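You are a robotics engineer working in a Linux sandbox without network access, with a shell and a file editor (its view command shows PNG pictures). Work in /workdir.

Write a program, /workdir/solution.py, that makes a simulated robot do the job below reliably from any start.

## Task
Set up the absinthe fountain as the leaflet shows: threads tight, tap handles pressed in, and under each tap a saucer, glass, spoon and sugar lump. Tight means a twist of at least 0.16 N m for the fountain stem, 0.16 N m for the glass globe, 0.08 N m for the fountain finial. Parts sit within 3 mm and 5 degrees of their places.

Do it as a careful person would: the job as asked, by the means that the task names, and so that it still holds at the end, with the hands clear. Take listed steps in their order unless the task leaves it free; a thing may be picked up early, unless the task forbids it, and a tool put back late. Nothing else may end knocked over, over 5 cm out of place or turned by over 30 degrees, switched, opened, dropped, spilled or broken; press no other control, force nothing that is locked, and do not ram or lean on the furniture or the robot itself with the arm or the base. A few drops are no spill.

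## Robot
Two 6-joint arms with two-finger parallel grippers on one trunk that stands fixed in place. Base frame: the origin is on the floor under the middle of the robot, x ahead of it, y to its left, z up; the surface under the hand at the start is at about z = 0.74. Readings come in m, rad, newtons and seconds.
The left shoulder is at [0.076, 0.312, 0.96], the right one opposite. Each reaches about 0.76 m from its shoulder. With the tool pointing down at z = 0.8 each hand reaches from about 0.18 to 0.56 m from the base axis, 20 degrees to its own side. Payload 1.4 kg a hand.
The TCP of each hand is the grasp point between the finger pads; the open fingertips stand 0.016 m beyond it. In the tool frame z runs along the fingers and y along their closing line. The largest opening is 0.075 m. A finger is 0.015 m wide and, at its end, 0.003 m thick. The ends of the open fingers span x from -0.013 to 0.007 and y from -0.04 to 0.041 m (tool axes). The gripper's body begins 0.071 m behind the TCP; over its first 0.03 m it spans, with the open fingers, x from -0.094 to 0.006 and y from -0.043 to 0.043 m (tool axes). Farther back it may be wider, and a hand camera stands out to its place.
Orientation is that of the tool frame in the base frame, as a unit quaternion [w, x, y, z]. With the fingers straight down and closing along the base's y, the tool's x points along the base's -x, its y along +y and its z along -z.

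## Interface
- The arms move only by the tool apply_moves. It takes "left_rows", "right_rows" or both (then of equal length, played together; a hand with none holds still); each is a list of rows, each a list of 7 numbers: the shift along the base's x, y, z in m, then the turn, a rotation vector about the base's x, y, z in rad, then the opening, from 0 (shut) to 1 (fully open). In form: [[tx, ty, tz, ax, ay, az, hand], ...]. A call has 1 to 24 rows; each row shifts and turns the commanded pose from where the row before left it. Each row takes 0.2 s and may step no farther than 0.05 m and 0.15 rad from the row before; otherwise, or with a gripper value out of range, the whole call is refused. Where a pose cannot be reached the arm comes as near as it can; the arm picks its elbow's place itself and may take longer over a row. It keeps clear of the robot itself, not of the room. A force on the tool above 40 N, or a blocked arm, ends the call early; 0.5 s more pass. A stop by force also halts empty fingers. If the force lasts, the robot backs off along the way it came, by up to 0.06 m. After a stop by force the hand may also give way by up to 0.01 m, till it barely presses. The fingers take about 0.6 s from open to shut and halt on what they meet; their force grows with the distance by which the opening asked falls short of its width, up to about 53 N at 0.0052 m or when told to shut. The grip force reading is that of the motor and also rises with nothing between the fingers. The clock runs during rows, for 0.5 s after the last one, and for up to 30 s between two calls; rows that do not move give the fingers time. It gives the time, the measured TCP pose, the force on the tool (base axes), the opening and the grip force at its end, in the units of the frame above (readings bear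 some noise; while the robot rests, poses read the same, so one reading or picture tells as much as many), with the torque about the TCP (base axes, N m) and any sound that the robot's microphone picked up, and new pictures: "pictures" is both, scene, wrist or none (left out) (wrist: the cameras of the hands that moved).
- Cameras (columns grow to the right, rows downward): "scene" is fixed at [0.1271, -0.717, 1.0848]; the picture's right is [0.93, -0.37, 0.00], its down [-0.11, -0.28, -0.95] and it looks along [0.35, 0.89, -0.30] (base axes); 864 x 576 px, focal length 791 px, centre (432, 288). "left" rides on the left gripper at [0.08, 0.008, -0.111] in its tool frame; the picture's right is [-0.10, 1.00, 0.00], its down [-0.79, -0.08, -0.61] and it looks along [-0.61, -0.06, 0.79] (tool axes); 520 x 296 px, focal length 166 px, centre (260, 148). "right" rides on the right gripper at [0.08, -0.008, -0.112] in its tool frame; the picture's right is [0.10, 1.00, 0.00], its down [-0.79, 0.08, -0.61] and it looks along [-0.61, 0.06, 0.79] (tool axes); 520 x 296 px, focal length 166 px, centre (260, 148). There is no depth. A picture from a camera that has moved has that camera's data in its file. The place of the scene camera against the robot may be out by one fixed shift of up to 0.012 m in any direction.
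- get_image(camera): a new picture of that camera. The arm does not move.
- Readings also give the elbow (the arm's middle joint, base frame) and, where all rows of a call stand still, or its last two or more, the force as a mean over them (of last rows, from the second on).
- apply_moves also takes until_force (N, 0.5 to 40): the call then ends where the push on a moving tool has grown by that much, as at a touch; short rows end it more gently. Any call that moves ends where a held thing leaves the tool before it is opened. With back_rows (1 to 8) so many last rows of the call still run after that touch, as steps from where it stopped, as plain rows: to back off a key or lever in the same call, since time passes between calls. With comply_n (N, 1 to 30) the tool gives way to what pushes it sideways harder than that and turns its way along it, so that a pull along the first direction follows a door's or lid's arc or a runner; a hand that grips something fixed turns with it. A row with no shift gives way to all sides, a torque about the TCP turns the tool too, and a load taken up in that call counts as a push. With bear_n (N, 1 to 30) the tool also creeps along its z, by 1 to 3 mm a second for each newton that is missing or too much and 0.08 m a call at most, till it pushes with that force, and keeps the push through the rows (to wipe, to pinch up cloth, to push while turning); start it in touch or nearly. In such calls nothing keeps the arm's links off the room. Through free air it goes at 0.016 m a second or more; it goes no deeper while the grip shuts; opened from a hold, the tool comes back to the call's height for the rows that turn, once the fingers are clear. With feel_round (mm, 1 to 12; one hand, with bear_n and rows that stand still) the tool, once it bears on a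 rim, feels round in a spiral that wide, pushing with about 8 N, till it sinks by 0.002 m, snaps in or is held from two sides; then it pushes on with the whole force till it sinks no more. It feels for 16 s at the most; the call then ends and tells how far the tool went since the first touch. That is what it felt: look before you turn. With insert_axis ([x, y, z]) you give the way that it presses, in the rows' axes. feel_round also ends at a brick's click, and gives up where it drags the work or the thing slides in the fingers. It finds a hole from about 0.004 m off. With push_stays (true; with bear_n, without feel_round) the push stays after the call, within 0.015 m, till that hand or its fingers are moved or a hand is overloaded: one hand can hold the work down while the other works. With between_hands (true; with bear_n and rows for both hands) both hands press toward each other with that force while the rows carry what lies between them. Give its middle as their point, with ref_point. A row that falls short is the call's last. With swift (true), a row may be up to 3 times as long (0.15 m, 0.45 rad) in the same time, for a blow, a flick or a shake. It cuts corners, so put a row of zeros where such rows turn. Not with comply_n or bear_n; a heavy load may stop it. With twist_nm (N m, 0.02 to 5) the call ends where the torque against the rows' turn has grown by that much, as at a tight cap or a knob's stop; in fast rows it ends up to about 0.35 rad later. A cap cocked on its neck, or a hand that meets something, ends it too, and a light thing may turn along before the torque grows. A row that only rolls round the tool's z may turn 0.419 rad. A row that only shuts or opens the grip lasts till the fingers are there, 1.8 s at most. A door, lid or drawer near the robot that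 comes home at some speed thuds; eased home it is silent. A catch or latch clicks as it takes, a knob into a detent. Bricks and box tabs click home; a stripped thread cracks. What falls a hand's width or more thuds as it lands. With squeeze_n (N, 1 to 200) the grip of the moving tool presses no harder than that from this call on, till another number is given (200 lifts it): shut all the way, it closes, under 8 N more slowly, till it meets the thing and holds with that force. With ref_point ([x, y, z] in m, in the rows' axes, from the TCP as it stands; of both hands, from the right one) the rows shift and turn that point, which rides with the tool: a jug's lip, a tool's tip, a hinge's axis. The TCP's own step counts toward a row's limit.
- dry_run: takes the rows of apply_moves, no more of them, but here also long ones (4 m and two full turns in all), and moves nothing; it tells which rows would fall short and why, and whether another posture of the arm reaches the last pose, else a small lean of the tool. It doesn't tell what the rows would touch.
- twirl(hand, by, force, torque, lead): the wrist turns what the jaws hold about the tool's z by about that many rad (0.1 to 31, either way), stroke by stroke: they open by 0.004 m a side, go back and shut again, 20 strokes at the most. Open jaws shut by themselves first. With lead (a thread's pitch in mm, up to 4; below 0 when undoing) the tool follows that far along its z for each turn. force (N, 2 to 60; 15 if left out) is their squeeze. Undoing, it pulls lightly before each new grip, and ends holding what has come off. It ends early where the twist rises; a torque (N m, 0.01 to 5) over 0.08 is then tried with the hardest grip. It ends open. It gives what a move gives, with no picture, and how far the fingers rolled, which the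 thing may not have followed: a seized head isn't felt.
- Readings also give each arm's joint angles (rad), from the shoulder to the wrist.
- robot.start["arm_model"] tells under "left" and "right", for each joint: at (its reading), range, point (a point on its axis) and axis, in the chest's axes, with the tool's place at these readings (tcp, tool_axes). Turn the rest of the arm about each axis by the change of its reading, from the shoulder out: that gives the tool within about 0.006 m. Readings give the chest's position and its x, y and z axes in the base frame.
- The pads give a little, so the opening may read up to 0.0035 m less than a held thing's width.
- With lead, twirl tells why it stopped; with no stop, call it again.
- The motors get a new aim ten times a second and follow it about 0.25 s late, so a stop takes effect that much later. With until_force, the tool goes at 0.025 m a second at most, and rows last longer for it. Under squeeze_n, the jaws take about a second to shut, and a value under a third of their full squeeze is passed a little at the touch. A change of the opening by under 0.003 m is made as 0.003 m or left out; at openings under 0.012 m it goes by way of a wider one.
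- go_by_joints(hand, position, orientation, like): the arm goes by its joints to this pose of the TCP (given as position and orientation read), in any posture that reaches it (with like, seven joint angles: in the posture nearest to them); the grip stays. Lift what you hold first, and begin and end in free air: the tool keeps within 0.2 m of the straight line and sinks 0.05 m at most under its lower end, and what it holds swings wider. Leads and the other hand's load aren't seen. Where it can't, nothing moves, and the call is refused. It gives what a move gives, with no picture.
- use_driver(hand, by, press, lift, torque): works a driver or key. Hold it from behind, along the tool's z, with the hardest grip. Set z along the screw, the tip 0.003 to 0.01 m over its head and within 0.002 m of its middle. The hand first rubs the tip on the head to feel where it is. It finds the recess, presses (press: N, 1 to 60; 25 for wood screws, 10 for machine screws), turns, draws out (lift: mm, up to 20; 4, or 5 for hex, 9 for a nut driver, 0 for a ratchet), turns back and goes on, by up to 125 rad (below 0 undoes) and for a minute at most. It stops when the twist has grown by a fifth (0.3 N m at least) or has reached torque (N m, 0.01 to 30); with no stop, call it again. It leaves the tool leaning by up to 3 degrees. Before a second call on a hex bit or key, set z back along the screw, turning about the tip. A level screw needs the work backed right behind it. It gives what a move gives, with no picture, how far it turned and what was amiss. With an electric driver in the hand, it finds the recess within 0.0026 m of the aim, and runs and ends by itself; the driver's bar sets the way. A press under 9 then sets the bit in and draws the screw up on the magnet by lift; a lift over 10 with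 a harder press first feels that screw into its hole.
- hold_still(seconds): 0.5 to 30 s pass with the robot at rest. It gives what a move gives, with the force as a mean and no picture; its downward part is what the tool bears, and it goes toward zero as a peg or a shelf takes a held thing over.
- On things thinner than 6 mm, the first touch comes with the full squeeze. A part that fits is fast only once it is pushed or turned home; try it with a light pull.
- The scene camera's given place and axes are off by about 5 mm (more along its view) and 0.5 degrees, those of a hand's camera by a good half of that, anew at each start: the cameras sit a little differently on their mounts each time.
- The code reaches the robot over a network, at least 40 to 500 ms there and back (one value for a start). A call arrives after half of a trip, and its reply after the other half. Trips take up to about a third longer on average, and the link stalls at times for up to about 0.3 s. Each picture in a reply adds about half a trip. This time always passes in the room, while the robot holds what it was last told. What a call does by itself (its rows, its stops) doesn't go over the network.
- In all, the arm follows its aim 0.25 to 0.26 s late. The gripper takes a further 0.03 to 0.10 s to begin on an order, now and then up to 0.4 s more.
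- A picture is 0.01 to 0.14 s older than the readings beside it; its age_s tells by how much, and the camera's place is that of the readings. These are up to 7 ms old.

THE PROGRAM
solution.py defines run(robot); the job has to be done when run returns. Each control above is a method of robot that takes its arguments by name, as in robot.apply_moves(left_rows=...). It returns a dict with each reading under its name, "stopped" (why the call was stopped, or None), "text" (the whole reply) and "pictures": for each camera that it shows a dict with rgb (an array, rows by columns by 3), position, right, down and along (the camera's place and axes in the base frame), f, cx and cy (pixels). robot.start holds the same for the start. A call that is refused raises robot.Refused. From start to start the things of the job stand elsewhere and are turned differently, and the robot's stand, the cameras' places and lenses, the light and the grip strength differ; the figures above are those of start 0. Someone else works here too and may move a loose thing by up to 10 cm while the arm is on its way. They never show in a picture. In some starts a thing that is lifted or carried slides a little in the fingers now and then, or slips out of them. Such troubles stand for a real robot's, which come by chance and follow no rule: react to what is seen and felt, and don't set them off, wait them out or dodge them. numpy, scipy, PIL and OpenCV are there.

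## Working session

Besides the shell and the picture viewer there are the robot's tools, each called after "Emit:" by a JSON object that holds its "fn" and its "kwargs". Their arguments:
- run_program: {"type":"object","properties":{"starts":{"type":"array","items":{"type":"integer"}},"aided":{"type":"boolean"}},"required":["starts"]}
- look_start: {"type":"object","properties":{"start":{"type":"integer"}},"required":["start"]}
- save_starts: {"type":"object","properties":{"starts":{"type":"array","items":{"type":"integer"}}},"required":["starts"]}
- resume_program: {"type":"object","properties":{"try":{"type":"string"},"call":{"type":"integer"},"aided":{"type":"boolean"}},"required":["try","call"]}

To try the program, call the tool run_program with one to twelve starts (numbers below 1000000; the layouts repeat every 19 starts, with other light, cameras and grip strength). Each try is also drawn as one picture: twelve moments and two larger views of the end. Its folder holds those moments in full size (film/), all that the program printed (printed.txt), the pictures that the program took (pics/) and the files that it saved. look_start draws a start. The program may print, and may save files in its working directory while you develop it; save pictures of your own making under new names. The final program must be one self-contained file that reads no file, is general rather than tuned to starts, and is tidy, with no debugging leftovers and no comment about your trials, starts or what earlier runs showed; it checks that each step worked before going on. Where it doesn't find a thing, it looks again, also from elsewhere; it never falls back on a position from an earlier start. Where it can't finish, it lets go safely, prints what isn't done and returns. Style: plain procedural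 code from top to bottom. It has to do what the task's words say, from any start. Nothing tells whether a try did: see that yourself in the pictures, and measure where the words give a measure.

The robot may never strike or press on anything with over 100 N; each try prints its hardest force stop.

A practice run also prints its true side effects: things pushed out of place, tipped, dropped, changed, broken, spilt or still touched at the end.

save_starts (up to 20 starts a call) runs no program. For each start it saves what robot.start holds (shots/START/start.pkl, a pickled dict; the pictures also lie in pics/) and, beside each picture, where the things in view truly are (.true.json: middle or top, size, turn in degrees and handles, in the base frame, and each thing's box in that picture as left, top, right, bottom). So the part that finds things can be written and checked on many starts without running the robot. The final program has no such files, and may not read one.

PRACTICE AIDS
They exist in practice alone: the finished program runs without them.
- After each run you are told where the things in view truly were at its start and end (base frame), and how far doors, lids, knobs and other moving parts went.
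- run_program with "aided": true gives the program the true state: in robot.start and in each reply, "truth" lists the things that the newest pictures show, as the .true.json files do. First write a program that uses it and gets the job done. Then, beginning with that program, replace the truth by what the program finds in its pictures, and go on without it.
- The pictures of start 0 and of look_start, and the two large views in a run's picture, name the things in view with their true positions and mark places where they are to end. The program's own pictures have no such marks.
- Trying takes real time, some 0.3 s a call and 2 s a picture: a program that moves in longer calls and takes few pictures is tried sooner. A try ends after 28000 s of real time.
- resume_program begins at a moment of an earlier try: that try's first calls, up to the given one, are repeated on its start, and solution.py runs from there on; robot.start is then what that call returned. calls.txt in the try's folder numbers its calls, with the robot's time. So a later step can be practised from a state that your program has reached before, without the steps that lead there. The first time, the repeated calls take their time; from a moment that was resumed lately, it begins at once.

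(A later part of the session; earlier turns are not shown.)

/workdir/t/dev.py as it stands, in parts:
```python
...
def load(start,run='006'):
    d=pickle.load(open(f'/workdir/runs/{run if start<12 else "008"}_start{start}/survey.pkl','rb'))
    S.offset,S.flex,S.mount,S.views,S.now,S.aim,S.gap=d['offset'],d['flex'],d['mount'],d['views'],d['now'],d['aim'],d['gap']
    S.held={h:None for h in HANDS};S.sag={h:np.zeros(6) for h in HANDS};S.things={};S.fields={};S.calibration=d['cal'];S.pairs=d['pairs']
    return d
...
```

```bash
cd /workdir; cat /tmp/p1.py; ls runs/051_start96/pics | tail -3; cat runs/051_start96/pics/$(ls runs/051_start96/pics | grep json | tail -1); python3 /tmp/p1.py 051_start96 135 | cut -c1-150 | head -70
```

```text
exec(open('/workdir/t/dev.py').read())
reset()
run,n=sys.argv[1],int(sys.argv[2])
fs=sorted(glob.glob(f'/workdir/runs/{run}/pics/*.json'),key=lambda f:int(os.path.basename(f).split('_')[0]))[-n:]
for f in fs:
    j=json.load(open(f));h=os.path.basename(f)[:-5].split('_')[1]
    g=lambda *k:next(np.array(j[x]) for x in k if x in j)
    C=pose(np.stack([g('right'),g('down'),g('along','looks_along','forward')],1),g('position'));T=C@inv(nominal_mount(h));q,r=ik(h,T)
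    print(os.path.basename(f)[:-5],(T[:3,3]*1000).round(),'z',T[:3,2].round(1),'q',q.round(2),'%.2f'%r)
990_left.png
997_left.json
997_left.png
{"position": [0.412, 0.0626, 0.9065], "right": [0.5684, 0.8146, 0.1152], "down": [-0.1951, -0.0027, 0.9807], "along": [0.7992, -0.58, 0.1574], "f": 165.6, "cx": 260.0, "cy": 148.0, "age_s": 0.05}2231_left [442. 131. 925.] z [ 1.   0.1 -0.2] q [ 0.67  0.14  2.5  -0.72  2.33  0.36] 0.55
2237_left [413. 606. 882.] z [ 0.6 -0.  -0.8] q [-0.82  0.52  1.61  0.56  1.09 -0.81] 0.98
2240_left [442. 607. 792.] z [ 0.6 -0.  -0.8] q [-0.78  0.74  1.64  0.29  1.1  -0.77] 1.07
2243_left [441. 606. 759.] z [ 0.6 -0.  -0.8] q [-0.77  0.81  1.67  0.2   1.13 -0.75] 1.09
2254_left [440. 605. 793.] z [ 0.6 -0.  -0.8] q [-0.77  0.73  1.67  0.27  1.14 -0.74] 1.10
2261_right [372. 246. 925.] z [ 0.2  0.7 -0.7] q [ 1.07  0.85  1.05  0.48  1.41 -1.26] 0.80
2262_left [435. 351. 903.] z [ 0.6 -0.  -0.8] q [-0.16  0.08  2.14  0.29  1.47 -0.17] 0.91
2273_right [372. 246. 925.] z [ 0.2  0.7 -0.7] q [ 1.07  0.85  1.05  0.48  1.41 -1.26] 0.80
2274_left [432. 350. 899.] z [ 0.6  0.  -0.8] q [-0.15  0.07  2.16  0.28  1.49 -0.17] 0.89
2284_right [369. 210. 974.] z [ 0.1  0.8 -0.6] q [ 0.97  0.64  1.26  0.36  1.2  -0.8 ] 1.02
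2287_right [ 337.  194. 1015.] z [ 0.6  0.4 -0.6] q [1.12 0.57 1.16 0.6  1.98 0.84] 0.92
2288_left [433. 350. 896.] z [ 0.6  0.  -0.8] q [-0.15  0.09  2.16  0.28  1.48 -0.17] 0.90
2298_left [434. 350. 948.] z [ 0.6 -0.  -0.8] q [-0.16  0.01  2.03  0.47  1.47 -0.16] 1.03
2300_right [ 337.  195. 1016.] z [ 0.6  0.4 -0.6] q [1.12 0.57 1.16 0.61 1.98 0.84] 0.92
2303_left [437. 365. 934.] z [ 0.7  0.  -0.7] q [-0.27 -0.05  2.24  0.15  1.4   0.26] 0.81
2307_left [559. 392. 936.] z [ 0.4 -0.3 -0.9] q [-0.26  0.8   0.89  1.13  1.14 -0.85] 0.40
2310_left [451. 345. 965.] z [ 1.   0.3 -0. ] q [-0.1   0.01  2.83 -1.23  1.78  0.74] 0.22
2314_right [ 441. -296.  896.] z [ 0.1  0.1 -1. ] q [ 0.09  0.41  1.65  0.98  1.5  -1.21] 0.56
2317_right [ 444. -292.  801.] z [ 0.1  0.1 -1. ] q [ 0.1   0.56  1.83  0.63  1.5  -1.21] 0.85
2320_right [ 441. -291.  767.] z [ 0.1  0.1 -1. ] q [ 0.1   0.64  1.86  0.55  1.5  -1.23] 0.83
2327_right [ 440. -290.  799.] z [ 0.1  0.1 -1. ] q [ 0.1   0.56  1.84  0.65  1.5  -1.24] 0.82
2331_right [329.  59. 802.] z [ 0.1  0.1 -1. ] q [0.85 0.77 1.47 0.79 1.62 1.25] 0.75
2337_right [347.  48. 799.] z [ 0.1  0.  -1. ] q [0.81 0.8  1.42 0.81 1.62 1.2 ] 0.73
2340_right [324.  34. 900.] z [ 0.1  0.3 -0.9] q [ 0.9   0.46  1.57  0.76  1.48 -0.26] 0.77
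2343_right [328.  50. 807.] z [ 0.1  0.3 -0.9] q [ 0.91  0.64  1.69  0.45  1.49 -0.25] 1.08
2349_right [327.  54. 772.] z [ 0.1  0.3 -0.9] q [ 0.92  0.72  1.71  0.36  1.49 -0.22] 1.18
2360_right [325.  50. 803.] z [ 0.1  0.3 -0.9] q [ 0.91  0.65  1.69  0.45  1.49 -0.21] 1.08
2363_right [ 617. -262.  805.] z [ 0.3  0.1 -0.9] q [ 0.07  1.19  0.66  0.94  1.5  -0.24] 0.42
2369_right [ 615. -262.  793.] z [ 0.3  0.1 -0.9] q [ 0.07  1.21  0.68  0.92  1.5  -0.24] 0.44
2372_right [ 602. -267.  866.] z [ 0.3  0.1 -0.9] q [ 0.06  1.11  0.57  1.13  1.51 -0.23] 0.33
2376_right [ 603. -268.  892.] z [ 0.4  0.1 -0.9] q [ 0.06  1.03  0.63  1.1   1.51 -0.22] 0.39
2379_right [ 619. -263.  828.] z [ 0.4  0.1 -0.9] q [ 0.06  1.13  0.69  0.94  1.5  -0.22] 0.45
2383_right [ 618. -261.  767.] z [ 0.4  0.1 -0.9] q [ 0.07  1.2   0.81  0.76  1.5  -0.22] 0.57
2387_right [ 617. -260.  792.] z [ 0.3  0.1 -0.9] q [ 0.07  1.18  0.75  0.86  1.5  -0.23] 0.51
2390_right [ 568. -129.  802.] z [ 0.3  0.2 -0.9] q [ 0.32  1.02  1.02  0.75  1.46 -0.38] 0.78
2396_right [ 578. -119.  807.] z [ 0.3  0.2 -0.9] q [ 0.33  1.09  0.86  0.84  1.46 -0.39] 0.62
2399_right [ 539. -158.  899.] z [ 0.5  0.4 -0.7] q [ 0.22  0.46  1.73  0.23  1.25 -0.39] 1.22
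2402_right [ 561. -138.  816.] z [ 0.6  0.4 -0.7] q [ 0.25  0.69  1.73 -0.03  1.27 -0.36] 1.24
2405_right [ 563. -135.  772.] z [ 0.6  0.4 -0.7] q [ 0.25  0.8   1.74 -0.15  1.27 -0.34] 1.24
2411_right [ 564. -134.  803.] z [ 0.6  0.4 -0.7] q [ 0.25  0.73  1.72 -0.05  1.27 -0.33] 1.24
2414_right [660. -44. 807.] z [ 0.7  0.1 -0.7] q [0.43 1.21 0.78 0.38 1.76 0.26] 0.54
2420_right [656. -45. 810.] z [ 0.7  0.1 -0.7] q [0.44 1.19 0.81 0.38 1.76 0.25] 0.57
2423_right [613. -51. 894.] z [ 0.7  0.1 -0.7] q [0.47 0.82 1.19 0.31 1.82 0.27] 0.95
2426_right [646. -44. 820.] z [ 0.8  0.1 -0.6] q [0.46 1.06 1.06 0.18 1.83 0.28] 0.82
2429_right [656. -47. 777.] z [ 0.8  0.1 -0.6] q [0.45 1.18 1.01 0.11 1.83 0.28] 0.77
2438_right [655. -48. 815.] z [ 0.8  0.1 -0.6] q [0.44 1.09 1.03 0.17 1.79 0.23] 0.79
2441_right [450.  -7. 804.] z [ 0.4  0.7 -0.7] q [ 0.55  0.6   1.99 -0.24  1.19 -0.38] 1.06
2446_right [449.  -7. 805.] z [ 0.4  0.7 -0.7] q [ 0.55  0.6   2.   -0.25  1.2  -0.39] 1.05
2449_right [436. -34. 896.] z [ 0.2  0.2 -1. ] q [ 0.62  0.68  1.23  0.97  1.48 -0.44] 0.57
2452_right [442. -23. 800.] z [ 0.2  0.2 -1. ] q [ 0.63  0.82  1.39  0.66  1.48 -0.42] 0.88
2457_right [454.   3. 769.] z [ 0.2  0.2 -1. ] q [ 0.66  0.98  1.21  0.68  1.48 -0.37] 0.85
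2461_right [451.  -1. 797.] z [ 0.1  0.2 -1. ] q [ 0.65  0.93  1.2   0.76  1.48 -0.35] 0.77
2464_right [402.  29. 797.] z [ 0.2  0.2 -1. ] q [0.75 0.85 1.35 0.67 1.58 0.18] 0.86
2470_right [397.  24. 820.] z [ 0.2  0.2 -1. ] q [0.76 0.78 1.36 0.72 1.59 0.18] 0.81
2475_left [412.  17. 794.] z [-0.1  0.1 -1. ] q [ 0.7   1.21  0.71  1.33  1.56 -0.31] 0.21
2479_left [410.  14. 761.] z [-0.1  0.1 -1. ] q [ 0.71  1.23  0.78  1.22  1.57 -0.32] 0.31
2484_left [410.  17. 790.] z [-0.1  0.1 -1. ] q [ 0.71  1.21  0.72  1.32  1.57 -0.32] 0.22
2490_left [394. 416. 792.] z [-0.1 -0.1 -1. ] q [-0.41  0.73  1.63  0.87  1.52  0.47] 0.66
2497_left [396. 416. 810.] z [-0.1 -0.1 -1. ] q [-0.41  0.71  1.57  0.96  1.52  0.49] 0.58
2500_left [357. 451. 879.] z [ 0.6 -0.5 -0.7] q [-0.76  0.2   2.12  0.66  0.73 -1.37] 0.69
2503_left [386. 430. 799.] z [ 0.6 -0.5 -0.7] q [-0.65  0.41  2.26  0.18  0.75 -1.19] 0.72
2509_left [393. 423. 757.] z [ 0.6 -0.5 -0.7] q [-0.61  0.55  2.27 -0.    0.79 -1.15] 0.75
2516_left [394. 423. 788.] z [ 0.6 -0.5 -0.7] q [-0.61  0.45  2.26  0.12  0.77 -1.18] 0.74
2520_left [572. 693. 788.] z [ 0.2  0.7 -0.7] q [-0.55  1.35  0.59  0.52  2.13  0.51] 0.35
2530_left [568. 683. 793.] z [ 0.2  0.7 -0.6] q [-0.53  1.26  0.76  0.43  2.15  0.5 ] 0.52
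2533_left [563. 647. 876.] z [ 0.2  0.7 -0.7] q [-0.48  1.06  0.8   0.65  2.16  0.58] 0.56
2536_left [571. 682. 799.] z [ 0.2  0.7 -0.7] q [-0.53  1.3   0.64  0.54  2.14  0.54] 0.40
2539_left [569. 694. 758.] z [ 0.2  0.7 -0.7] q [-0.55  1.43  0.54  0.51  2.14  0.54] 0.30
2546_left [570. 690. 788.] z [ 0.2  0.7 -0.7] q [-0.55  1.37  0.54  0.58  2.13  0.54] 0.30
2549_left [504. 776. 780.] z [ 0.3  0.7 -0.7] q [-0.77  1.23  0.88  0.24  1.8   0.16] 0.64
```

```bash
cd /workdir; sed -n '/^def doubt/,$p' src/sight.py; sed -n '/^def room_for/,/^def solve/p;/^def way_out/,/^def [a-v]/p' src/plan.py; grep -n "def add_thing" -A12 src/*.py; grep -n "def lose" -A10 src/*.py; grep -n "seterr\|MISHAPS =" src/*.py; grep -n "def shape" -A32 src/solid.py
python3 - <<'E'
import pickle,glob,numpy as np
exec(open('/workdir/t/dev.py').read())
for f in sorted(glob.glob('/workdir/runs/0[45]*/cp_end.pkl'))[-14:]:
    d=pickle.load(open(f,'rb'));e={n:np.abs(t['pose'][:3,:3]@t['pose'][:3,:3].T-np.eye(3)).max() for n,t in d['things'].items()}
    print(f[14:28],' '.join('%s %.0e'%(n,e[n]) for n in('plinth','bar','handle 1','lid','saucer 1','glass 1','spoon 1','sugar 1')))
E
```

```text
def doubt(place, shift, lift, tilt, turn, up=EZ):
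    """A covariance in a shape's own axes, from spreads (m, rad) across and about the upright."""
    axis = place[:3, :3].T @ up
    along = np.outer(axis, axis)
    result = np.zeros((6, 6))
    result[:3, :3] = turn ** 2 * along + tilt ** 2 * (np.eye(3) - along)
    result[3:, 3:] = lift ** 2 * along + shift ** 2 * (np.eye(3) - along)
    return result
def room_for(points, radii, skip=(), cap=0.03):
    """Least distance from each row of balls to the things in the room."""
    flat, sizes = points.reshape(-1, 3), np.broadcast_to(radii, points.shape[:-1]).ravel()
    least = np.full(len(flat), cap)
    low, high = flat.T - sizes - cap, flat.T + sizes + cap
    lowest, highest = low.min(1), high.max(1)
    for name, thing in S.things.items():
        if name in skip or thing.absent:
            continue
        place = world_pose(thing) if S.held.get(thing.hand) is thing else thing.pose
        corners = carry(place, thing.shape.corners)
        a, b = corners.min(0), corners.max(0)
        if (a < highest).all() and (b > lowest).all():
            near = np.nonzero((low[2] < b[2]) & (high[1] > a[1]) & (low[1] < b[1]) & (high[0] > a[0]) & (low[0] < b[0]) & (high[2] > a[2]))[0]
            local = (flat[near] - place[:3, 3]) @ place[:3, :3]
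            least[near] = np.minimum(least[near], pieces_distance(thing.shape.pieces, local) - sizes[near])
    return least.reshape(points.shape[:-1]).min(-1)


def room_between(points, radii, others):
    """Least distance from each row of balls to the balls of the other arm."""
    flat = points.reshape(-1, 3)
    least = np.full(len(flat), np.inf)
    near = np.nonzero(((flat > others.min(0) - 0.15) & (flat < others.max(0) + 0.15)).all(1))[0]
    for some in np.array_split(near, len(near) // 8000 + 1):
        square = (flat[some] ** 2).sum(1) + (others ** 2).sum(1)[:, None] - 2 * others @ flat[some].T
        least[some] = (np.sqrt(np.maximum(square, 0)) - RADII[:, None]).min(0)
    return (least.reshape(points.shape[:-1]) - radii).min(-1)


def trunk_room(hand, points):
    """Least distance from each row of an arm's balls to the robot's trunk and its own shoulder."""
    x, y, z = np.moveaxis(points[:, ARM_COUNT - 3:], -1, 0)
    low = ramp(z, 0.93, 0.9)
    trunk = 0.09 + 0.055 * low + (0.035 - 0.02 * low) * ramp(np.abs(y), 0.2, 0.12) * ramp(z, 1.25, 1.15)
    body = np.minimum(np.hypot(x - 0.06, y - 0.3 * SIDE[hand]) - 0.05, x - trunk)
    elbow = np.maximum(points[:, 3, 0] - 0.145, np.abs(points[:, 3, 1]) - 0.09)
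    return np.minimum((body - RADII[ARM_COUNT - 3:]).min(1), elbow)


def clearance(hand, q, opening=None, skip=(), load="skin", partner=True):
    """Room left round an arm and what it holds, for each row of true joint angles."""
    q, held = np.atleast_2d(q), S.held[hand]
    points = arm_balls(hand, q, max(S.gap[hand], gap(hand)) if opening is None else opening)
    skip = tuple(skip) + ((held.name,) if held else ())
    result = np.minimum(room_for(points, RADII, skip), trunk_room(hand, points))
    cargo = carry(fk(hand, q) @ held.in_hand, getattr(held.shape, load)) if held and load else None
    if cargo is not None:
        result = np.minimum(result, np.minimum(room_for(cargo, 0.0, skip), cargo[..., 0].min(1) - 0.14))
    if partner:
        others = arm_balls(other(hand), joints(other(hand)), gap(other(hand)))
        result = np.minimum(result, room_between(points, RADII, others))
        if cargo is not None:
            result = np.minimum(result, room_between(cargo[:, ::2], 0.002, others))
    return result


def within_limits(q):
    return np.minimum(q - Q_LOW, Q_HIGH - q).min(-1) - 0.03


def laden_room(hand, q, form, places, lag=MAX_LAG):
    """The room that is left when a load makes the arm sag: an arm too far off its command counts as blocked."""
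    told = told_joints(hand, q, weight_torque(hand, q, form, places))
    return np.minimum(within_limits(told), 12 * (lag - norm(fk(hand, told)[..., :3, 3] - fk(hand, q)[..., :3, 3], axis=-1)))


def solve(hand, T, lag=MAX_LAG):
def way_out(hand, T, opening, loaded=False, skip=()):
    """The best short straight way by which the tool gets clear from a tight place, or what it holds gets to where it can rise.

    It gives the shifts along that way and a cost, or None.
    """
    back = -T[:3, 2]
    ways = [unit(back + k * up()) * length for k in (0, 0.5, 1.5, 50) for length in (0.03, 0.055)]
    ways += [unit(back + k * T[:3, 0]) * 0.04 for k in (-0.7, 0.7)]
    if loaded:
        ways = ways[2:8] + [length * (axis_turn(2, a) @ unit((1, 0, rise))) for a in np.arange(18) * np.pi / 9
                            for rise, length in ((0.08, 0.07), (0.15, 0.13), (0.4, 0.1), (1, 0.06))]
    shifts = np.array(ways)[:, None] * np.array([0.06, 0.15, 0.3, 0.45, 0.6, 0.8, 1])[:, None] + loaded * 0.002 * up()
    first = clearance(hand, solve(hand, T)[0], opening, skip, partner=False)[0]
    q, reach = solve(hand, shifted(T, shifts), np.linspace(MAX_LIFT_LAG, MAX_LAG, 7))
    for some in np.split(np.arange(len(ways)), [6] if loaded else []):
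        some = some[reach[some].min(1) > 0]
        some = some[clearance(hand, q[some, -1], opening, skip, partner=False) > 0.006] if len(some) else some
        if len(some) and loaded:
            cargo = carry(shifted(T, shifts[some, -1:] + np.outer((0.02, 0.04, 0.07), up())) @ S.held[hand].in_hand, S.held[hand].shape.skin[::2])
            some = some[room_for(cargo, 0.0, (*skip, S.held[hand].name)).min(1) > 0.004]
        if len(some):
            room = clearance(hand, q[some].reshape(-1, 6), opening, skip, partner=False).reshape(len(some), -1)
            cost = 60 * (0.02 - np.minimum(room[:, -1], 0.02)) + 100 * (0.008 - np.minimum(room, 0.008)).mean(1) + 3 * norm(shifts[some, -1], axis=1)
            cost[room.min(1) < min(first - 0.001, 0.002)] = np.inf
            if cost.min() < (1.0 if loaded and some[0] < 6 else np.inf):
                return Bag(shifts=shifts[some[cost.argmin()]], cost=cost.min())
    return None


def add_thing(name, form, place):
src/plan.py:235:def add_thing(name, form, place):
src/plan.py-236-    S.things[name] = Bag(name=name, kind=name.rstrip(" 12"), shape=form, pose=place, hand=None, in_hand=None, grip=None, since=0.0,
src/plan.py-237-                         parent=None, seat=None, lost=False, absent=False, done=False, fast=False, sought=False, amiss=False, misses=0, faults=0,
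src/plan.py-238-                         turned=0.0, home=None, onward=[], off=np.zeros(3), lead=np.zeros(3))
src/plan.py-239-    return S.things[name]
src/plan.py-240-
src/plan.py-241-
src/plan.py-242-def hand_mask(view):
src/plan.py-243-    """Where the hand hides the room in its own camera's picture."""
src/plan.py-244-    mask = np.zeros(view.rgb.shape[:2], np.uint8)
src/plan.py-245-    pixels, depth = project(view, carry(view.tool, hand_balls(view.hand, view.gap)[:-7]))
src/plan.py-246-    for (u, v), d, r in zip(pixels, depth, HAND_RADII):
src/plan.py-247-        cv2.circle(mask, (int(u), int(v)), int((r + 0.002) / d * view.f * 1.1), 1, -1)
src/arm.py:117:def lose(thing, why):
src/arm.py-118-    """Gives a thing up for lost; if it was held, the fingers open and draw back from whatever may still stand between them."""
src/arm.py-119-    thing.lost, hand = True, thing.hand
src/arm.py-120-    if hand:
src/arm.py-121-        let_go(thing)
src/arm.py-122-        get_clear(hand, thing.grip.opening + 0.01)
src/arm.py-123-        thing.pose = shifted(thing.pose, -height_over_table(thing) * up())
src/arm.py-124-    raise Trouble(f"the {thing.name} {why}")
src/arm.py-125-
src/arm.py-126-
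src/arm.py-127-def send(hand, aims, gaps=None, **options):
src/arm.py:23:MISHAPS = (Trouble, ValueError, TypeError, AttributeError, LookupError, ArithmeticError)
100:def shape(*pieces, **traits):
101-    """Joins pieces; what lies buried in another piece is left out of the links and the skin."""
102-    links, skins, materials, paints = [], [], [], []
103-    for piece in pieces:
104-        R, rest = piece.place[:3, :3], [p for p in pieces if p is not piece]
105-        alike = [p for p in rest if p.material == piece.material]
106-        own = (piece.links.reshape(-1, 3) @ R.T).reshape(-1, 4, 3) + np.outer((1, 0, 1, 0), piece.place[:3, 3])
107-        lean = 0.0005 * (own[:, 1] - own[:, 3])
108-        kept = (pieces_distance(rest, own[:, 0]) > -0.0004) & (
109-            np.minimum(pieces_distance(alike, own[:, 0] + lean), pieces_distance(alike, own[:, 0] - lean)) > -0.0002)
110-        links.append(own[kept])
111-        materials += [piece.material] * kept.sum()
112-        skin = np.c_[carry(piece.place, piece.skin[:, :3]), piece.skin[:, 3:] @ R.T]
113-        skins.append(skin[(pieces_distance(rest, skin[:, :3] + 0.001 * skin[:, 3:]) > 0) & piece.solid])
114-        paints += [piece.material] * len(skins[-1])
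115-    links, skin = np.concatenate(links), np.concatenate(skins)
116-    box = np.array([f(np.r_[links[:, 0], skin[:, :3]], 0) for f in (np.min, np.max)])
117-    size = norm(box[1] - box[0]) / 2
118-    few = thinned(skin[:, :3], np.clip(size / 9, 0.003, 0.008))
119-    crease = (norm(links[:, 0] - links[:, 2], axis=1) < 1e-6) & ((links[:, 1] * links[:, 3]).sum(1) < 0.85)
120-    tangents = np.concatenate([links[:, 1::2], -(links[:, ::2] * links[:, 1::2]).sum(2, keepdims=True)], 2)
121-    return Bag(pieces=pieces, links=np.float32(links), tangents=np.float32(tangents.transpose(1, 2, 0)).copy(), crease=crease, materials=np.array(materials), skin=skin[few, :3],
122-               sparse=skin[thinned(skin[:, :3], np.clip(size / 4, 0.005, 0.02)), :3], normals=skin[few, 3:], paints=np.array(paints)[few], centre=box.mean(0), size=size,
123-               corners=np.stack(np.meshgrid(*box.T), -1).reshape(-1, 3), **traits)
124-
125-
126-def opaque(form, place, slack=0.0004):
127-    """The pieces of a shape that can hide something, each with its place and by how much it counts as thinner."""
128-    return [(piece, place @ piece.place, slack) for piece in form.pieces if piece.solid and piece.material != GLASS]
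129-
130-
131-def blocked(screens, points, eye):
132-    """Which of the points some opaque pieces hide from the eye."""
049_start78/cp plinth 1e-15 bar 2e-15 handle 1 2e-15 lid 1e-15 saucer 1 1e-15 glass 1 7e-16 spoon 1 2e-16 sugar 1 4e-16
049_start79/cp plinth 1e-15 bar 4e-14 handle 1 4e-14 lid 5e-12 saucer 1 1e-15 glass 1 1e-15 spoon 1 1e-15 sugar 1 1e-15
050_start80/cp plinth 2e-15 bar 5e-14 handle 1 5e-14 lid 2e-12 saucer 1 2e-15 glass 1 2e-15 spoon 1 2e-15 sugar 1 2e-15
050_start81/cp plinth 2e-15 bar 8e-14 handle 1 8e-14 lid 8e-12 saucer 1 2e-15 glass 1 2e-15 spoon 1 2e-15 sugar 1 2e-15
050_start82/cp plinth 4e-16 bar 3e-14 handle 1 1e-13 lid 5e-11 saucer 1 4e-16 glass 1 3e-15 spoon 1 8e-15 sugar 1 2e-14
050_start83/cp plinth 4e-16 bar 8e-14 handle 1 9e-13 lid 3e-10 saucer 1 4e-16 glass 1 4e-16 spoon 1 4e-16 sugar 1 4e-16
050_start84/cp plinth 2e-15 bar 8e-14 handle 1 8e-14 lid 1e-11 saucer 1 2e-15 glass 1 2e-15 spoon 1 2e-15 sugar 1 2e-15
050_start85/cp plinth 2e-15 bar 2e-15 handle 1 1e-13 lid 1e-15 saucer 1 1e-15 glass 1 8e-16 spoon 1 1e-15 sugar 1 2e-16
050_start86/cp plinth 2e-15 bar 8e-14 handle 1 8e-14 lid 3e-11 saucer 1 2e-15 glass 1 2e-15 spoon 1 2e-15 sugar 1 2e-15
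050_start87/cp plinth 4e-15 bar 8e-14 handle 1 8e-14 lid 3e-11 saucer 1 4e-15 glass 1 4e-15 spoon 1 4e-15 sugar 1 4e-15
050_start88/cp plinth 1e-15 bar 4e-15 handle 1 2e-14 lid 6e-16 saucer 1 2e-16 glass 1 1e-15 spoon 1 1e-15 sugar 1 9e-16
050_start89/cp plinth 7e-16 bar 5e-14 handle 1 3e-13 lid 4e-12 saucer 1 7e-16 glass 1 7e-16 spoon 1 7e-16 sugar 1 7e-16
050_start90/cp plinth 1e-15 bar 6e-14 handle 1 3e-13 lid 5e-11 saucer 1 1e-15 glass 1 1e-15 spoon 1 1e-15 sugar 1 1e-15
050_start91/cp plinth 7e-16 bar 3e-14 handle 1 3e-14 lid 3e-12 saucer 1 7e-16 glass 1 7e-16 spoon 1 7e-16 sugar 1 7e-16
```

```bash
cd /workdir; sed -n '/^def guess/,/^def doubt/p' src/sight.py; grep -n "def guess\|def fit(" src/*.py; sed -n '/^def solve/,/^def [a-z]*_[a-z]*(/p' src/plan.py | head -30; cat src/head.py | head -30; grep -n "rests\|usual" src/parts.py | cut -c1-220
```

```text
def guess(form, place, spread, skip=(), hand=None):
    """A shape's supposed place, in the base frame or a hand's tool frame; spread is its covariance in the shape's own axes."""
    return Bag(form=form, start=place, place=place, prior=np.linalg.inv(spread), skip=skip, hand=hand)


def edge_misses(view, form, place, screens, width, flaws=np.zeros(4)):
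    """How far each edge lies from the likeliest edge of the picture near it, with its weight, and how well the picture bears it out.

    The picture's flaws, in pixels, are a shift and a swelling of glass and of other outlines.
    """
    edges = edges_in(view, form, place, screens)
    if len(edges.points) < 8:
        return None
    scale = view.f / np.median(edges.depth)
    sigma = np.hypot(width * scale, 0.7)
    glassy = edges.materials == GLASS
    slopes = np.c_[edge_slopes(view, edges, place), edges.across, glassy, edges.outline & ~glassy]
    edges.pixels = edges.pixels + flaws[:2] + (slopes[:, -2:] @ flaws[2:])[:, None] * edges.across
    strength, change = edge_profiles(view, edges, int(min(2.2 * sigma + 2, 24) + 0.004 * scale * glassy.any()))
    if glassy.any():
        strength[glassy] = change[glassy] = glass_profiles(edges, glassy, strength, scale)
    strength, offsets = peaks_of(strength, change)
    weights = strength * np.exp(-0.5 * (offsets / sigma) ** 2)
    best = np.arange(len(weights)), weights.argmax(1)
    trust = np.where(glassy, 0.6 / max(3, glassy.sum() / 25), 1 / max(3, (~glassy).sum() / 25))
    weight = trust * weights[best] ** 2 / (weights.sum(1) + 0.05) / (0.3 + 0.15 * sigma + 0.0002 * scale) ** 2
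    support = np.average((strength * np.exp(-0.5 * (offsets / np.hypot(0.8, 0.0005 * scale)) ** 2)).max(1), weights=1 - 0.7 * glassy)
    return Bag(slopes=slopes, miss=offsets[best], weight=weight, support=support, scale=scale)


def fit(guesses, views, ranges=(0.004, 0.002, 0.001, 0.0005, 0.0003), shake=0.0006):
    """Fits the places of shapes to the edges in pictures, together with each picture's flaws; shake is how far (m) a picture may be shifted."""
    size, holders = 6 * len(guesses), [item.hand for item in guesses]
    flaws = np.zeros((len(views), 2 + 2 * len(guesses)))
    for item in guesses:
        item.frames = [np.eye(4) if item.hand is None else view.tools[item.hand] for view in views]
        item.screens = [screens_before(view, carry(frame @ item.start, item.form.centre), item.form.size + 0.01, item.skip)
                        for view, frame in zip(views, item.frames)]
    for width in ranges:
        H, g, answers = linalg.block_diag(*[item.prior for item in guesses]), [], []
        for item in guesses:
            moved = inv(item.start) @ item.place
            g = np.r_[g, -item.prior @ np.r_[rotvec(moved[:3, :3]), moved[:3, 3]]]
            item.each, item.counts = np.zeros((2, len(views)))
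        for v, view in enumerate(views):
            rows, shaky = np.zeros((0, size + flaws.shape[1] + 1)), 0.15
            for k, item in enumerate(guesses):
                own = np.r_[0, 1, 2 * k + 2, 2 * k + 3]
                seen = edge_misses(view, item.form, item.frames[v] @ item.place, item.screens[v], width, flaws[v, own])
                if seen:
                    new = np.zeros((len(seen.miss), rows.shape[1]))
                    new[:, np.r_[6 * k:6 * k + 6, size + own, -1]] = np.c_[seen.slopes, seen.miss] * np.sqrt(seen.weight)[:, None]
                    rows, item.each[v], item.counts[v] = np.r_[rows, new], seen.support, len(seen.miss)
                    shaky = shaky if view.hand in holders else np.hypot(0.3, shake * seen.scale)
            A, prior = rows.T @ rows, np.r_[shaky, shaky, np.tile(SWELLING, len(guesses))] ** -2
            answers.append(np.linalg.solve(A[size:-1, size:-1] + np.diag(prior), np.c_[A[size:-1, :size], A[size:-1, -1] - prior * flaws[v]]))
            H, g = H + A[:size, :size] - A[:size, size:-1] @ answers[-1][:, :-1], g + A[:size, -1] - A[:size, size:-1] @ answers[-1][:, -1]
        steps = np.linalg.solve(H, g)
        flaws += np.reshape([answer @ np.r_[-steps, 1] for answer in answers], flaws.shape)
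        for item, step in zip(guesses, steps.reshape(-1, 6)):
            item.place = item.place @ pose(rot(step[:3]), step[3:])
    for k, item in enumerate(guesses):
        weights = np.sqrt(np.minimum(item.counts, 100))
        item.spread, item.support = np.linalg.inv(H)[6 * k:6 * k + 6, 6 * k:6 * k + 6], float(item.each @ weights / (weights.sum() + 1e-9))
        item.times, item.flaws = np.array([view.time for view in views]), flaws
    return guesses[0]


def doubt(place, shift, lift, tilt, turn, up=EZ):
src/sight.py:143:def guess(form, place, spread, skip=(), hand=None):
src/sight.py:173:def fit(guesses, views, ranges=(0.004, 0.002, 0.001, 0.0005, 0.0003), shake=0.0006):
def solve(hand, T, lag=MAX_LAG):
    """True joint angles for true tool poses, with the room that the limits leave (below 0: out of reach)."""
    q, inside = ik(hand, T)
    stretch = np.where(inside < np.minimum(q - Q_LOW, Q_HIGH - q).min(-1), inside, 1.0)
    room = np.minimum(within_limits(q - S.offset[hand]), np.minimum(stretch, q[..., 2] - LEAST_BEND))
    held = S.held[hand]
    return q, np.minimum(room, laden_room(hand, q, held.shape, T @ held.in_hand, lag)) if held else room


def between(a, b, step=0.012):
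    return np.linspace(a, b, int(np.abs(b - a) @ JOINT_REACH / step) + 2)


def detours(hand, nodes, start, goal, count=40):
    """Joint angles to try on a way round: some near the nodes of a search, some with the arm drawn in or up."""
    T = fk(hand, nodes[np.int32(len(nodes) * np.sqrt(rng.uniform(size=count)))])
    reach, sway, lift, back = rng.choice([0.0, 0.4, 1.0, 2.0], (4, count, 1))
    shifts = (0.012 + 0.025 * reach) * rng.normal(size=(count, 3)) + 0.035 * lift * EZ - 0.035 * back * T[:, :3, 2]
    near = pose(rot(0.13 * sway * rng.normal(size=(count, 3))) @ T[:, :3, :3], T[:, :3, 3] + shifts)
    q = start + np.clip(rng.uniform(-0.3, 1.3, (count, 1)), 0, 1) * (goal - start)
    q[:, 1:5] += rng.uniform(0.6, 1.1, (count, 1)) * (rng.uniform((-0.6, 0.7, 0.2, 1.1), (-0.1, 1.9, 1.4, 2.0), (count, 4)) - q[:, 1:5])
    q, room = solve(hand, np.concatenate([near, fk(hand, q + 0.15 * sway * rng.normal(size=q.shape))]))
    return rng.permutation(q[room > 0])


def route(hand, goal, margin, skip, care):
    """A path of joint angles from where the arm is to the goal that keeps clear of everything known, or None.

    Two trees of clear moves are grown from its ends till they meet. Near an end that is tight, and with less care, less than the margin will do.
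    """
"""Sets up the absinthe fountain with two arms, guided by the hand cameras."""
from itertools import islice, product
from types import SimpleNamespace as Bag

import cv2
import numpy as np
from scipy import linalg, ndimage, sparse
from scipy.spatial import ConvexHull
from scipy.spatial.transform import Rotation

cv2.setNumThreads(1)
rad = np.radians
norm = np.linalg.norm
rng = np.random.default_rng(0)
27:def part(*pieces, folds=0, mass=0.0, balance=None, rests=((0, 0, 0),), falls=()):
34:    form = shape(*pieces, folds=folds, mass=mass, rests=[], usual=len(rests))
36:    for tilt, spin, height in [*rests, *[(tilt, 90, 0) for tilt in falls]]:
39:        form.rests.append(pose(p=np.r_[-carry(turned, form.centre)[:2], height / 1000 - low]) @ turned)
53:                        (0, 240), (0, 14), (4.4, 14)], GOLD), mass=0.46, balance=96, rests=((0, 0, 0), (92.4, 0, 0))),
55:                folds=2, mass=0.19, rests=((0, 0, 19.7),), falls=(43, 90, 180)),
57:    "washer": part(lathe([(5.4, 0), (15.9, 0), (15.9, 3), (5.4, 3)], RED), mass=0.003, rests=((0, 0, 16), (0, 0, 0))),
62:                  mass=0.43, balance=52, rests=((0, 0, 0), (66, 0, 0)), falls=(58, 75, 84, 93, 101, 112, 180)),
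65:                   rests=((105, 90, 0), (0, 0, 4.3), (90, 0, 0))),
72:                          (2.4, 10)], GOLD), mass=0.04, rests=((90, 0, 0), (0, 0, 0))),
80:                  folds=1, mass=0.025, rests=((0, 0, 12), (0, 0, 0))),
83:    "sugar": part(block((-7.8, -7.8, 0), (7.8, 7.8, 16), WHITE), folds=4, mass=0.004, rests=((0, 0, 4), (0, 0, 0))),
88:BALL = part(lathe([(56 * np.sin(a), 56 - 56 * np.cos(a)) for a in np.linspace(0, np.pi, 13)], GLASS), rests=((0, 0, 0), (0, 0, 13)))
```

```bash
cd /workdir; cat runs/051_start92/printed.txt; python3 /tmp/p1.py 051_start92 62 | cut -c1-60 | paste - - | head -40
```

```text
Trying the stem again: the stem slipped out of the fingers.
Trying the stem again: the stem is not where it was put.
Stopped: the stem cannot be found.
Not done: stem, bar, washer, globe, handle 1, handle 2, guard, finial, lid, saucer 1, saucer 2, glass 1, glass 2, spoon 1, spoon 2, sugar 1, sugar 2.
065_right [ 340. -351.  955.] z [ 0.   0.1 -1. ] q [-0.14  0	069_right [ 400. -380.  935.] z [ 0.4  0.7 -0.6] q [-0.52  0
073_right [ 449. -279.  934.] z [-0.  -0.1 -1. ] q [ 0.19  0	077_right [ 410.  -10. 1152.] z [ 0.4  0.4 -0.8] q [ 0.76  0
081_right [392. 111. 940.] z [ 0.1  0.2 -1. ] q [ 0.96  0.88	084_right [ 431.  150. 1053.] z [ 0.8  0.3 -0.6] q [ 1.06  0
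088_right [381. 103. 936.] z [ 0.4  0.7 -0.6] q [ 0.96  0.32	092_right [400. -17. 936.] z [ 0.3  0.2 -0.9] q [0.66 0.49 1
095_right [290.  10. 955.] z [ 0.  0. -1.] q [0.83 0.53 1.25	099_right [370. 111. 938.] z [ 0.2  0.2 -1. ] q [0.86 0.91 0
102_right [361. -27. 953.] z [ 0.7  0.1 -0.7] q [ 0.81 -0.04	106_right [ 399. -198.  934.] z [ 0.5  0.6 -0.6] q [-0.03  0
109_right [ 461. -102.  938.] z [ 0.5  0.  -0.9] q [0.5  0.4	113_right [ 460. -258.  934.] z [ 0.5 -0.  -0.9] q [0.12 0.2
116_right [ 332. -219.  933.] z [ 0.1 -0.  -1. ] q [0.26 0.1	122_left [560. 491. 946.] z [ 0.9  0.  -0.4] q [-0.47  0.4  
125_left [602. 489. 872.] z [ 0.9 -0.  -0.4] q [-0.43  0.67 	129_left [655. 489. 845.] z [ 0.9 -0.  -0.4] q [-0.38  0.88 
141_left [655. 490. 885.] z [ 0.9 -0.  -0.4] q [-0.39  0.8  	149_left [485. 325. 906.] z [ 0.8 -0.4 -0.5] q [-0.37  0.3  
155_left [530. 154. 898.] z [ 0.1 -0.1 -1. ] q [ 0.36  0.79 	160_left [507. 166. 903.] z [ 0.4  0.6 -0.7] q [0.49 0.72 1.
166_left [398. 329. 959.] z [ 0.4 -0.2 -0.9] q [-0.12 -0.01 	169_left [501. 128. 938.] z [ 0.5  0.2 -0.9] q [0.42 0.52 1.
174_left [438. 406. 933.] z [ 0.2 -0.5 -0.8] q [-0.42  0.57 	177_left [615. 316. 955.] z [ 0.4 -0.6 -0.7] q [-0.16  0.8  
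181_left [327. 172. 936.] z [ 0.3 -0.3 -0.9] q [ 0.46 -0.1  	184_left [358.  98. 954.] z [-0.  -0.1 -1. ] q [0.45 0.33 1.
187_left [488. 169. 935.] z [ 0.5  0.1 -0.9] q [ 0.45  0.47 	191_left [ 570.  102. 1026.] z [ 0.5 -0.  -0.8] q [0.35 0.71
194_left [308. 305. 939.] z [ 0.5  0.1 -0.9] q [-0.04 -0.42 	197_left [435. 404. 958.] z [ 0.1 -0.  -1. ] q [-0.18  0.39 
201_left [516. 371. 940.] z [ 0.6 -0.  -0.8] q [-0.18  0.29 	204_left [ 542.  383. 1000.] z [ 0.3  0.1 -0.9] q [-0.22  0.
208_right [ 304. -271.  943.] z [ 0.4  0.  -0.9] q [ 0.12 -0	211_right [ 462. -265.  948.] z [ 0. -0. -1.] q [ 0.21  0.52
214_right [ 449. -337.  936.] z [ 0.5  0.1 -0.9] q [-0.05  0	217_right [ 562. -245.  954.] z [ 0.4  0.1 -0.9] q [-0.    0
221_right [ 646. -322.  950.] z [ 0.7  0.  -0.8] q [-0.02  0	224_right [ 671. -249.  939.] z [ 0.6  0.3 -0.7] q [-0.06  0
227_right [ 278. -110.  949.] z [ 0.3  0.5 -0.8] q [ 0.77 -0	230_right [327. -58. 952.] z [ 0.1 -0.  -1. ] q [0.66 0.3  1
234_right [ 531. -131.  944.] z [ 0.1  0.4 -0.9] q [ 0.27  0	237_right [443.  -2. 945.] z [ 0.5 -0.3 -0.8] q [0.78 0.57 1
240_right [559. -38. 871.] z [ 0.8  0.4 -0.5] q [ 0.57  0.63	243_right [ 678.  -69. 1069.] z [ 0.8  0.4 -0.4] q [0.23 0.7
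247_left [376. 328. 944.] z [ 0.3 -0.4 -0.9] q [-0.2  -0.01 	250_left [367. 160. 961.] z [ 0.  -0.1 -1. ] q [0.28 0.19 1.
253_left [399. 208. 955.] z [ 0.4 -0.  -0.9] q [0.26 0.08 1.	256_left [633. 353. 956.] z [ 0.5 -0.5 -0.7] q [-0.19  0.85 
260_left [309. 433. 937.] z [ 0.3  0.4 -0.9] q [-0.39 -0.19 	263_left [416. 494. 935.] z [ 0.   0.1 -1. ] q [-0.57  0.47 
266_left [447. 419. 939.] z [ 0.5  0.1 -0.8] q [-0.31  0.18 	269_left [522. 492. 941.] z [ 0.3 -0.1 -1. ] q [-0.36  0.67 
272_left [601. 527. 940.] z [ 0.6  0.1 -0.8] q [-0.43  0.93 	276_left [618. 432. 941.] z [ 0.6  0.3 -0.8] q [-0.15  0.81 
279_left [410. 622. 931.] z [ 0.3  0.4 -0.9] q [-0.72  0.5  	282_left [299. 697. 947.] z [ 0.1  0.  -1. ] q [-0.95  0.66 
285_left [464. 689. 942.] z [ 0.4  0.5 -0.7] q [-0.72  0.65 	288_left [543. 762. 981.] z [ 0.5  0.6 -0.6] q [-0.67  1.   
291_left [534. 584. 966.] z [ 0.3  0.3 -0.9] q [-0.58  0.79 	296_left [484. 815. 989.] z [ 0.9 -0.  -0.4] q [-1.04  1.04 
```

```bash
cd /workdir; grep -l "nan" runs/0[345]*/log.txt | head; grep -h "nan" runs/0[345]*/log.txt | head -8 | cut -c1-200; grep -l "Warning" runs/*/printed.txt | head -3; grep -n "def unit" -A3 src/*.py; grep -n "def rot(" -A4 src/*.py;  grep -n "def rotvec" -A4 src/*.py; sed -n '/^def edges_in/,/^def guess/p' src/sight.py; sed -n 27,42p src/parts.py
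```

```text
runs/012_start3/printed.txt
src/kin.py:11:def unit(v):
src/kin.py-12-    v = np.asarray(v, float)
src/kin.py-13-    return v / np.maximum(np.linalg.norm(v, axis=-1, keepdims=True), 1e-12)
src/kin.py-14-
src/kin.py:16:def rot(v):
src/kin.py-17-    return Rotation.from_rotvec(v).as_matrix()
src/kin.py-18-
src/kin.py-19-
src/kin.py-20-def rotvec(R):
src/kin.py:20:def rotvec(R):
src/kin.py-21-    return Rotation.from_matrix(R).as_rotvec()
src/kin.py-22-
src/kin.py-23-
src/kin.py-24-def pose(R=np.eye(3), p=(0, 0, 0)):
def edges_in(view, form, place, screens=(), most=200):
    """The edges of a shape that a picture should show."""
    points, normals, materials, outline = contour(form, place, view.pose[:3, 3])
    pixels, depth = project(view, points)
    kept = np.nonzero(in_picture(view, pixels, depth))[0]
    spacing = 1.6
    kept = kept[thinned(pixels[kept], spacing)]
    if len(kept) > 1.5 * most:
        kept = kept[thinned(pixels[kept], spacing * len(kept) / most / 1.2)]
    kept = kept[~blocked(opaque(form, place) + list(screens), points[kept], view.pose[:3, 3]) & ~behind_arm(view, points[kept])]
    across = unit((normals[kept] @ view.pose[:3, :3])[:, :2])
    return Bag(points=points[kept], normals=normals[kept], pixels=pixels[kept], depth=depth[kept], across=across,
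               materials=materials[kept], outline=outline[kept])


def edge_profiles(view, edges, reach):
    """How strongly the picture shows each edge at offsets across it, in half pixels from -reach to reach."""
    offsets = np.arange(-2 * reach - 3, 2 * reach + 4) / 2
    line = edges.pixels[:, None] + offsets[:, None] * edges.across[:, None]
    along = edges.across[:, None, ::-1] * (0.9, -0.9)
    image = view.rgb
    left, middle, right = (np.float32(lookup(image, line + k * along)) for k in (-1, 0, 1))
    colours = (left + middle + right) / 3
    step = colours[:, 4:-2] - colours[:, 2:-4]
    change = np.sqrt(np.maximum(3 * step ** 2 @ THIRDS - 2 * (step @ THIRDS) ** 2, 0))
    sideways = np.sqrt((right - left)[:, 3:-3] ** 2 @ THIRDS) / 1.8
    floor = view.grain + 0.045 * (colours[:, 3:-3] @ THIRDS + 20)
    strength = change ** 2 / (change ** 2 + floor ** 2 + 2 * sideways ** 2)
    cue = np.full(strength.shape, 0.3)
    for material in (GOLD, WOOD, RED, BLUE, WHITE):
        rows = (edges.materials == material) & edges.outline
        if rows.any():
            like = likeness(view, colours[rows], material)
            cue[rows] = np.clip(like[:, :-6] - like[:, 6:], 0.3 if material == WHITE else -0.4, 1)
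    return strength * (0.45 + 0.55 * cue), change


def glass_profiles(edges, rows, strength, scale):
    """Glass shows as a band of many edges that stops at its outline; tells how clearly it stops at each offset, along a stretch of outline."""
    spread, inward, outward = np.hypot(0.002 * scale * np.array([0.7, 0.3, 1.8]), (0.8, 0, 2))
    smooth = ndimage.gaussian_filter1d(strength[rows], spread, mode="nearest")
    inner, outer = (ndimage.shift(smooth, (0, shift), order=1, mode="nearest") for shift in (inward, -outward))
    points, across = edges.points[rows], edges.across[rows]
    near = np.exp(-0.5 * (norm(points - points[:, None], axis=2) / 0.015) ** 2) * np.maximum(across @ across.T, 0) ** 4
    return 3.6 * np.maximum(near @ (inner - 1.2 * outer) / (near.sum(1, keepdims=True) + 1), 0)


def peaks_of(strength, change):
    """Keeps the strengths only where the change is at its steepest, and tells the offsets of those places."""
    before, here, after = change[:, :-2], change[:, 1:-1], change[:, 2:]
    shift = np.clip((after - before) / np.maximum(2 * (2 * here - before - after), 1e-6), -0.5, 0.5)
    offsets = (np.arange(here.shape[1]) - (here.shape[1] - 1) / 2 + shift) / 2
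    return strength[:, 1:-1] * ((here >= before) & (here > after)) * np.sqrt(np.sqrt(here / (here.max(1, keepdims=True) + 1e-6))), offsets


def edge_slopes(view, edges, place):
    """Pixels that each edge moves across itself for a turn about, and a shift along, the shape's own axes."""
    R = view.pose[:3, :3]
    pull = np.c_[edges.across, -((edges.pixels - view.centre) / view.f * edges.across).sum(1)] @ R.T * (view.f / edges.depth)[:, None]
    return np.c_[np.cross(edges.points - place[:3, 3], pull) @ place[:3, :3], pull @ place[:3, :3]]


def guess(form, place, spread, skip=(), hand=None):
def part(*pieces, folds=0, mass=0.0, balance=None, rests=((0, 0, 0),), falls=()):
    """A kind of thing, upright as it is assembled.

    Folds counts its like turns about the upright (0: round), and balance is the height of its centre of weight in mm.
    Rests are the ways it lies on the table, each a tilt and a spin in degrees and the height of its support in mm.
    Falls are the tilts at which it may lie only after it has been dropped.
    """
    form = shape(*pieces, folds=folds, mass=mass, rests=[], usual=len(rests))
    form.weight_at = form.skin.mean(0) if balance is None else balance / 1000 * EZ
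    for tilt, spin, height in [*rests, *[(tilt, 90, 0) for tilt in falls]]:
        turned = at(turn=(0, tilt, 0)) @ at(turn=(0, 0, spin))
        low = carry(turned, form.links[:, 0])[:, 2].min()
        form.rests.append(pose(p=np.r_[-carry(turned, form.centre)[:2], height / 1000 - low]) @ turned)
    return form
```

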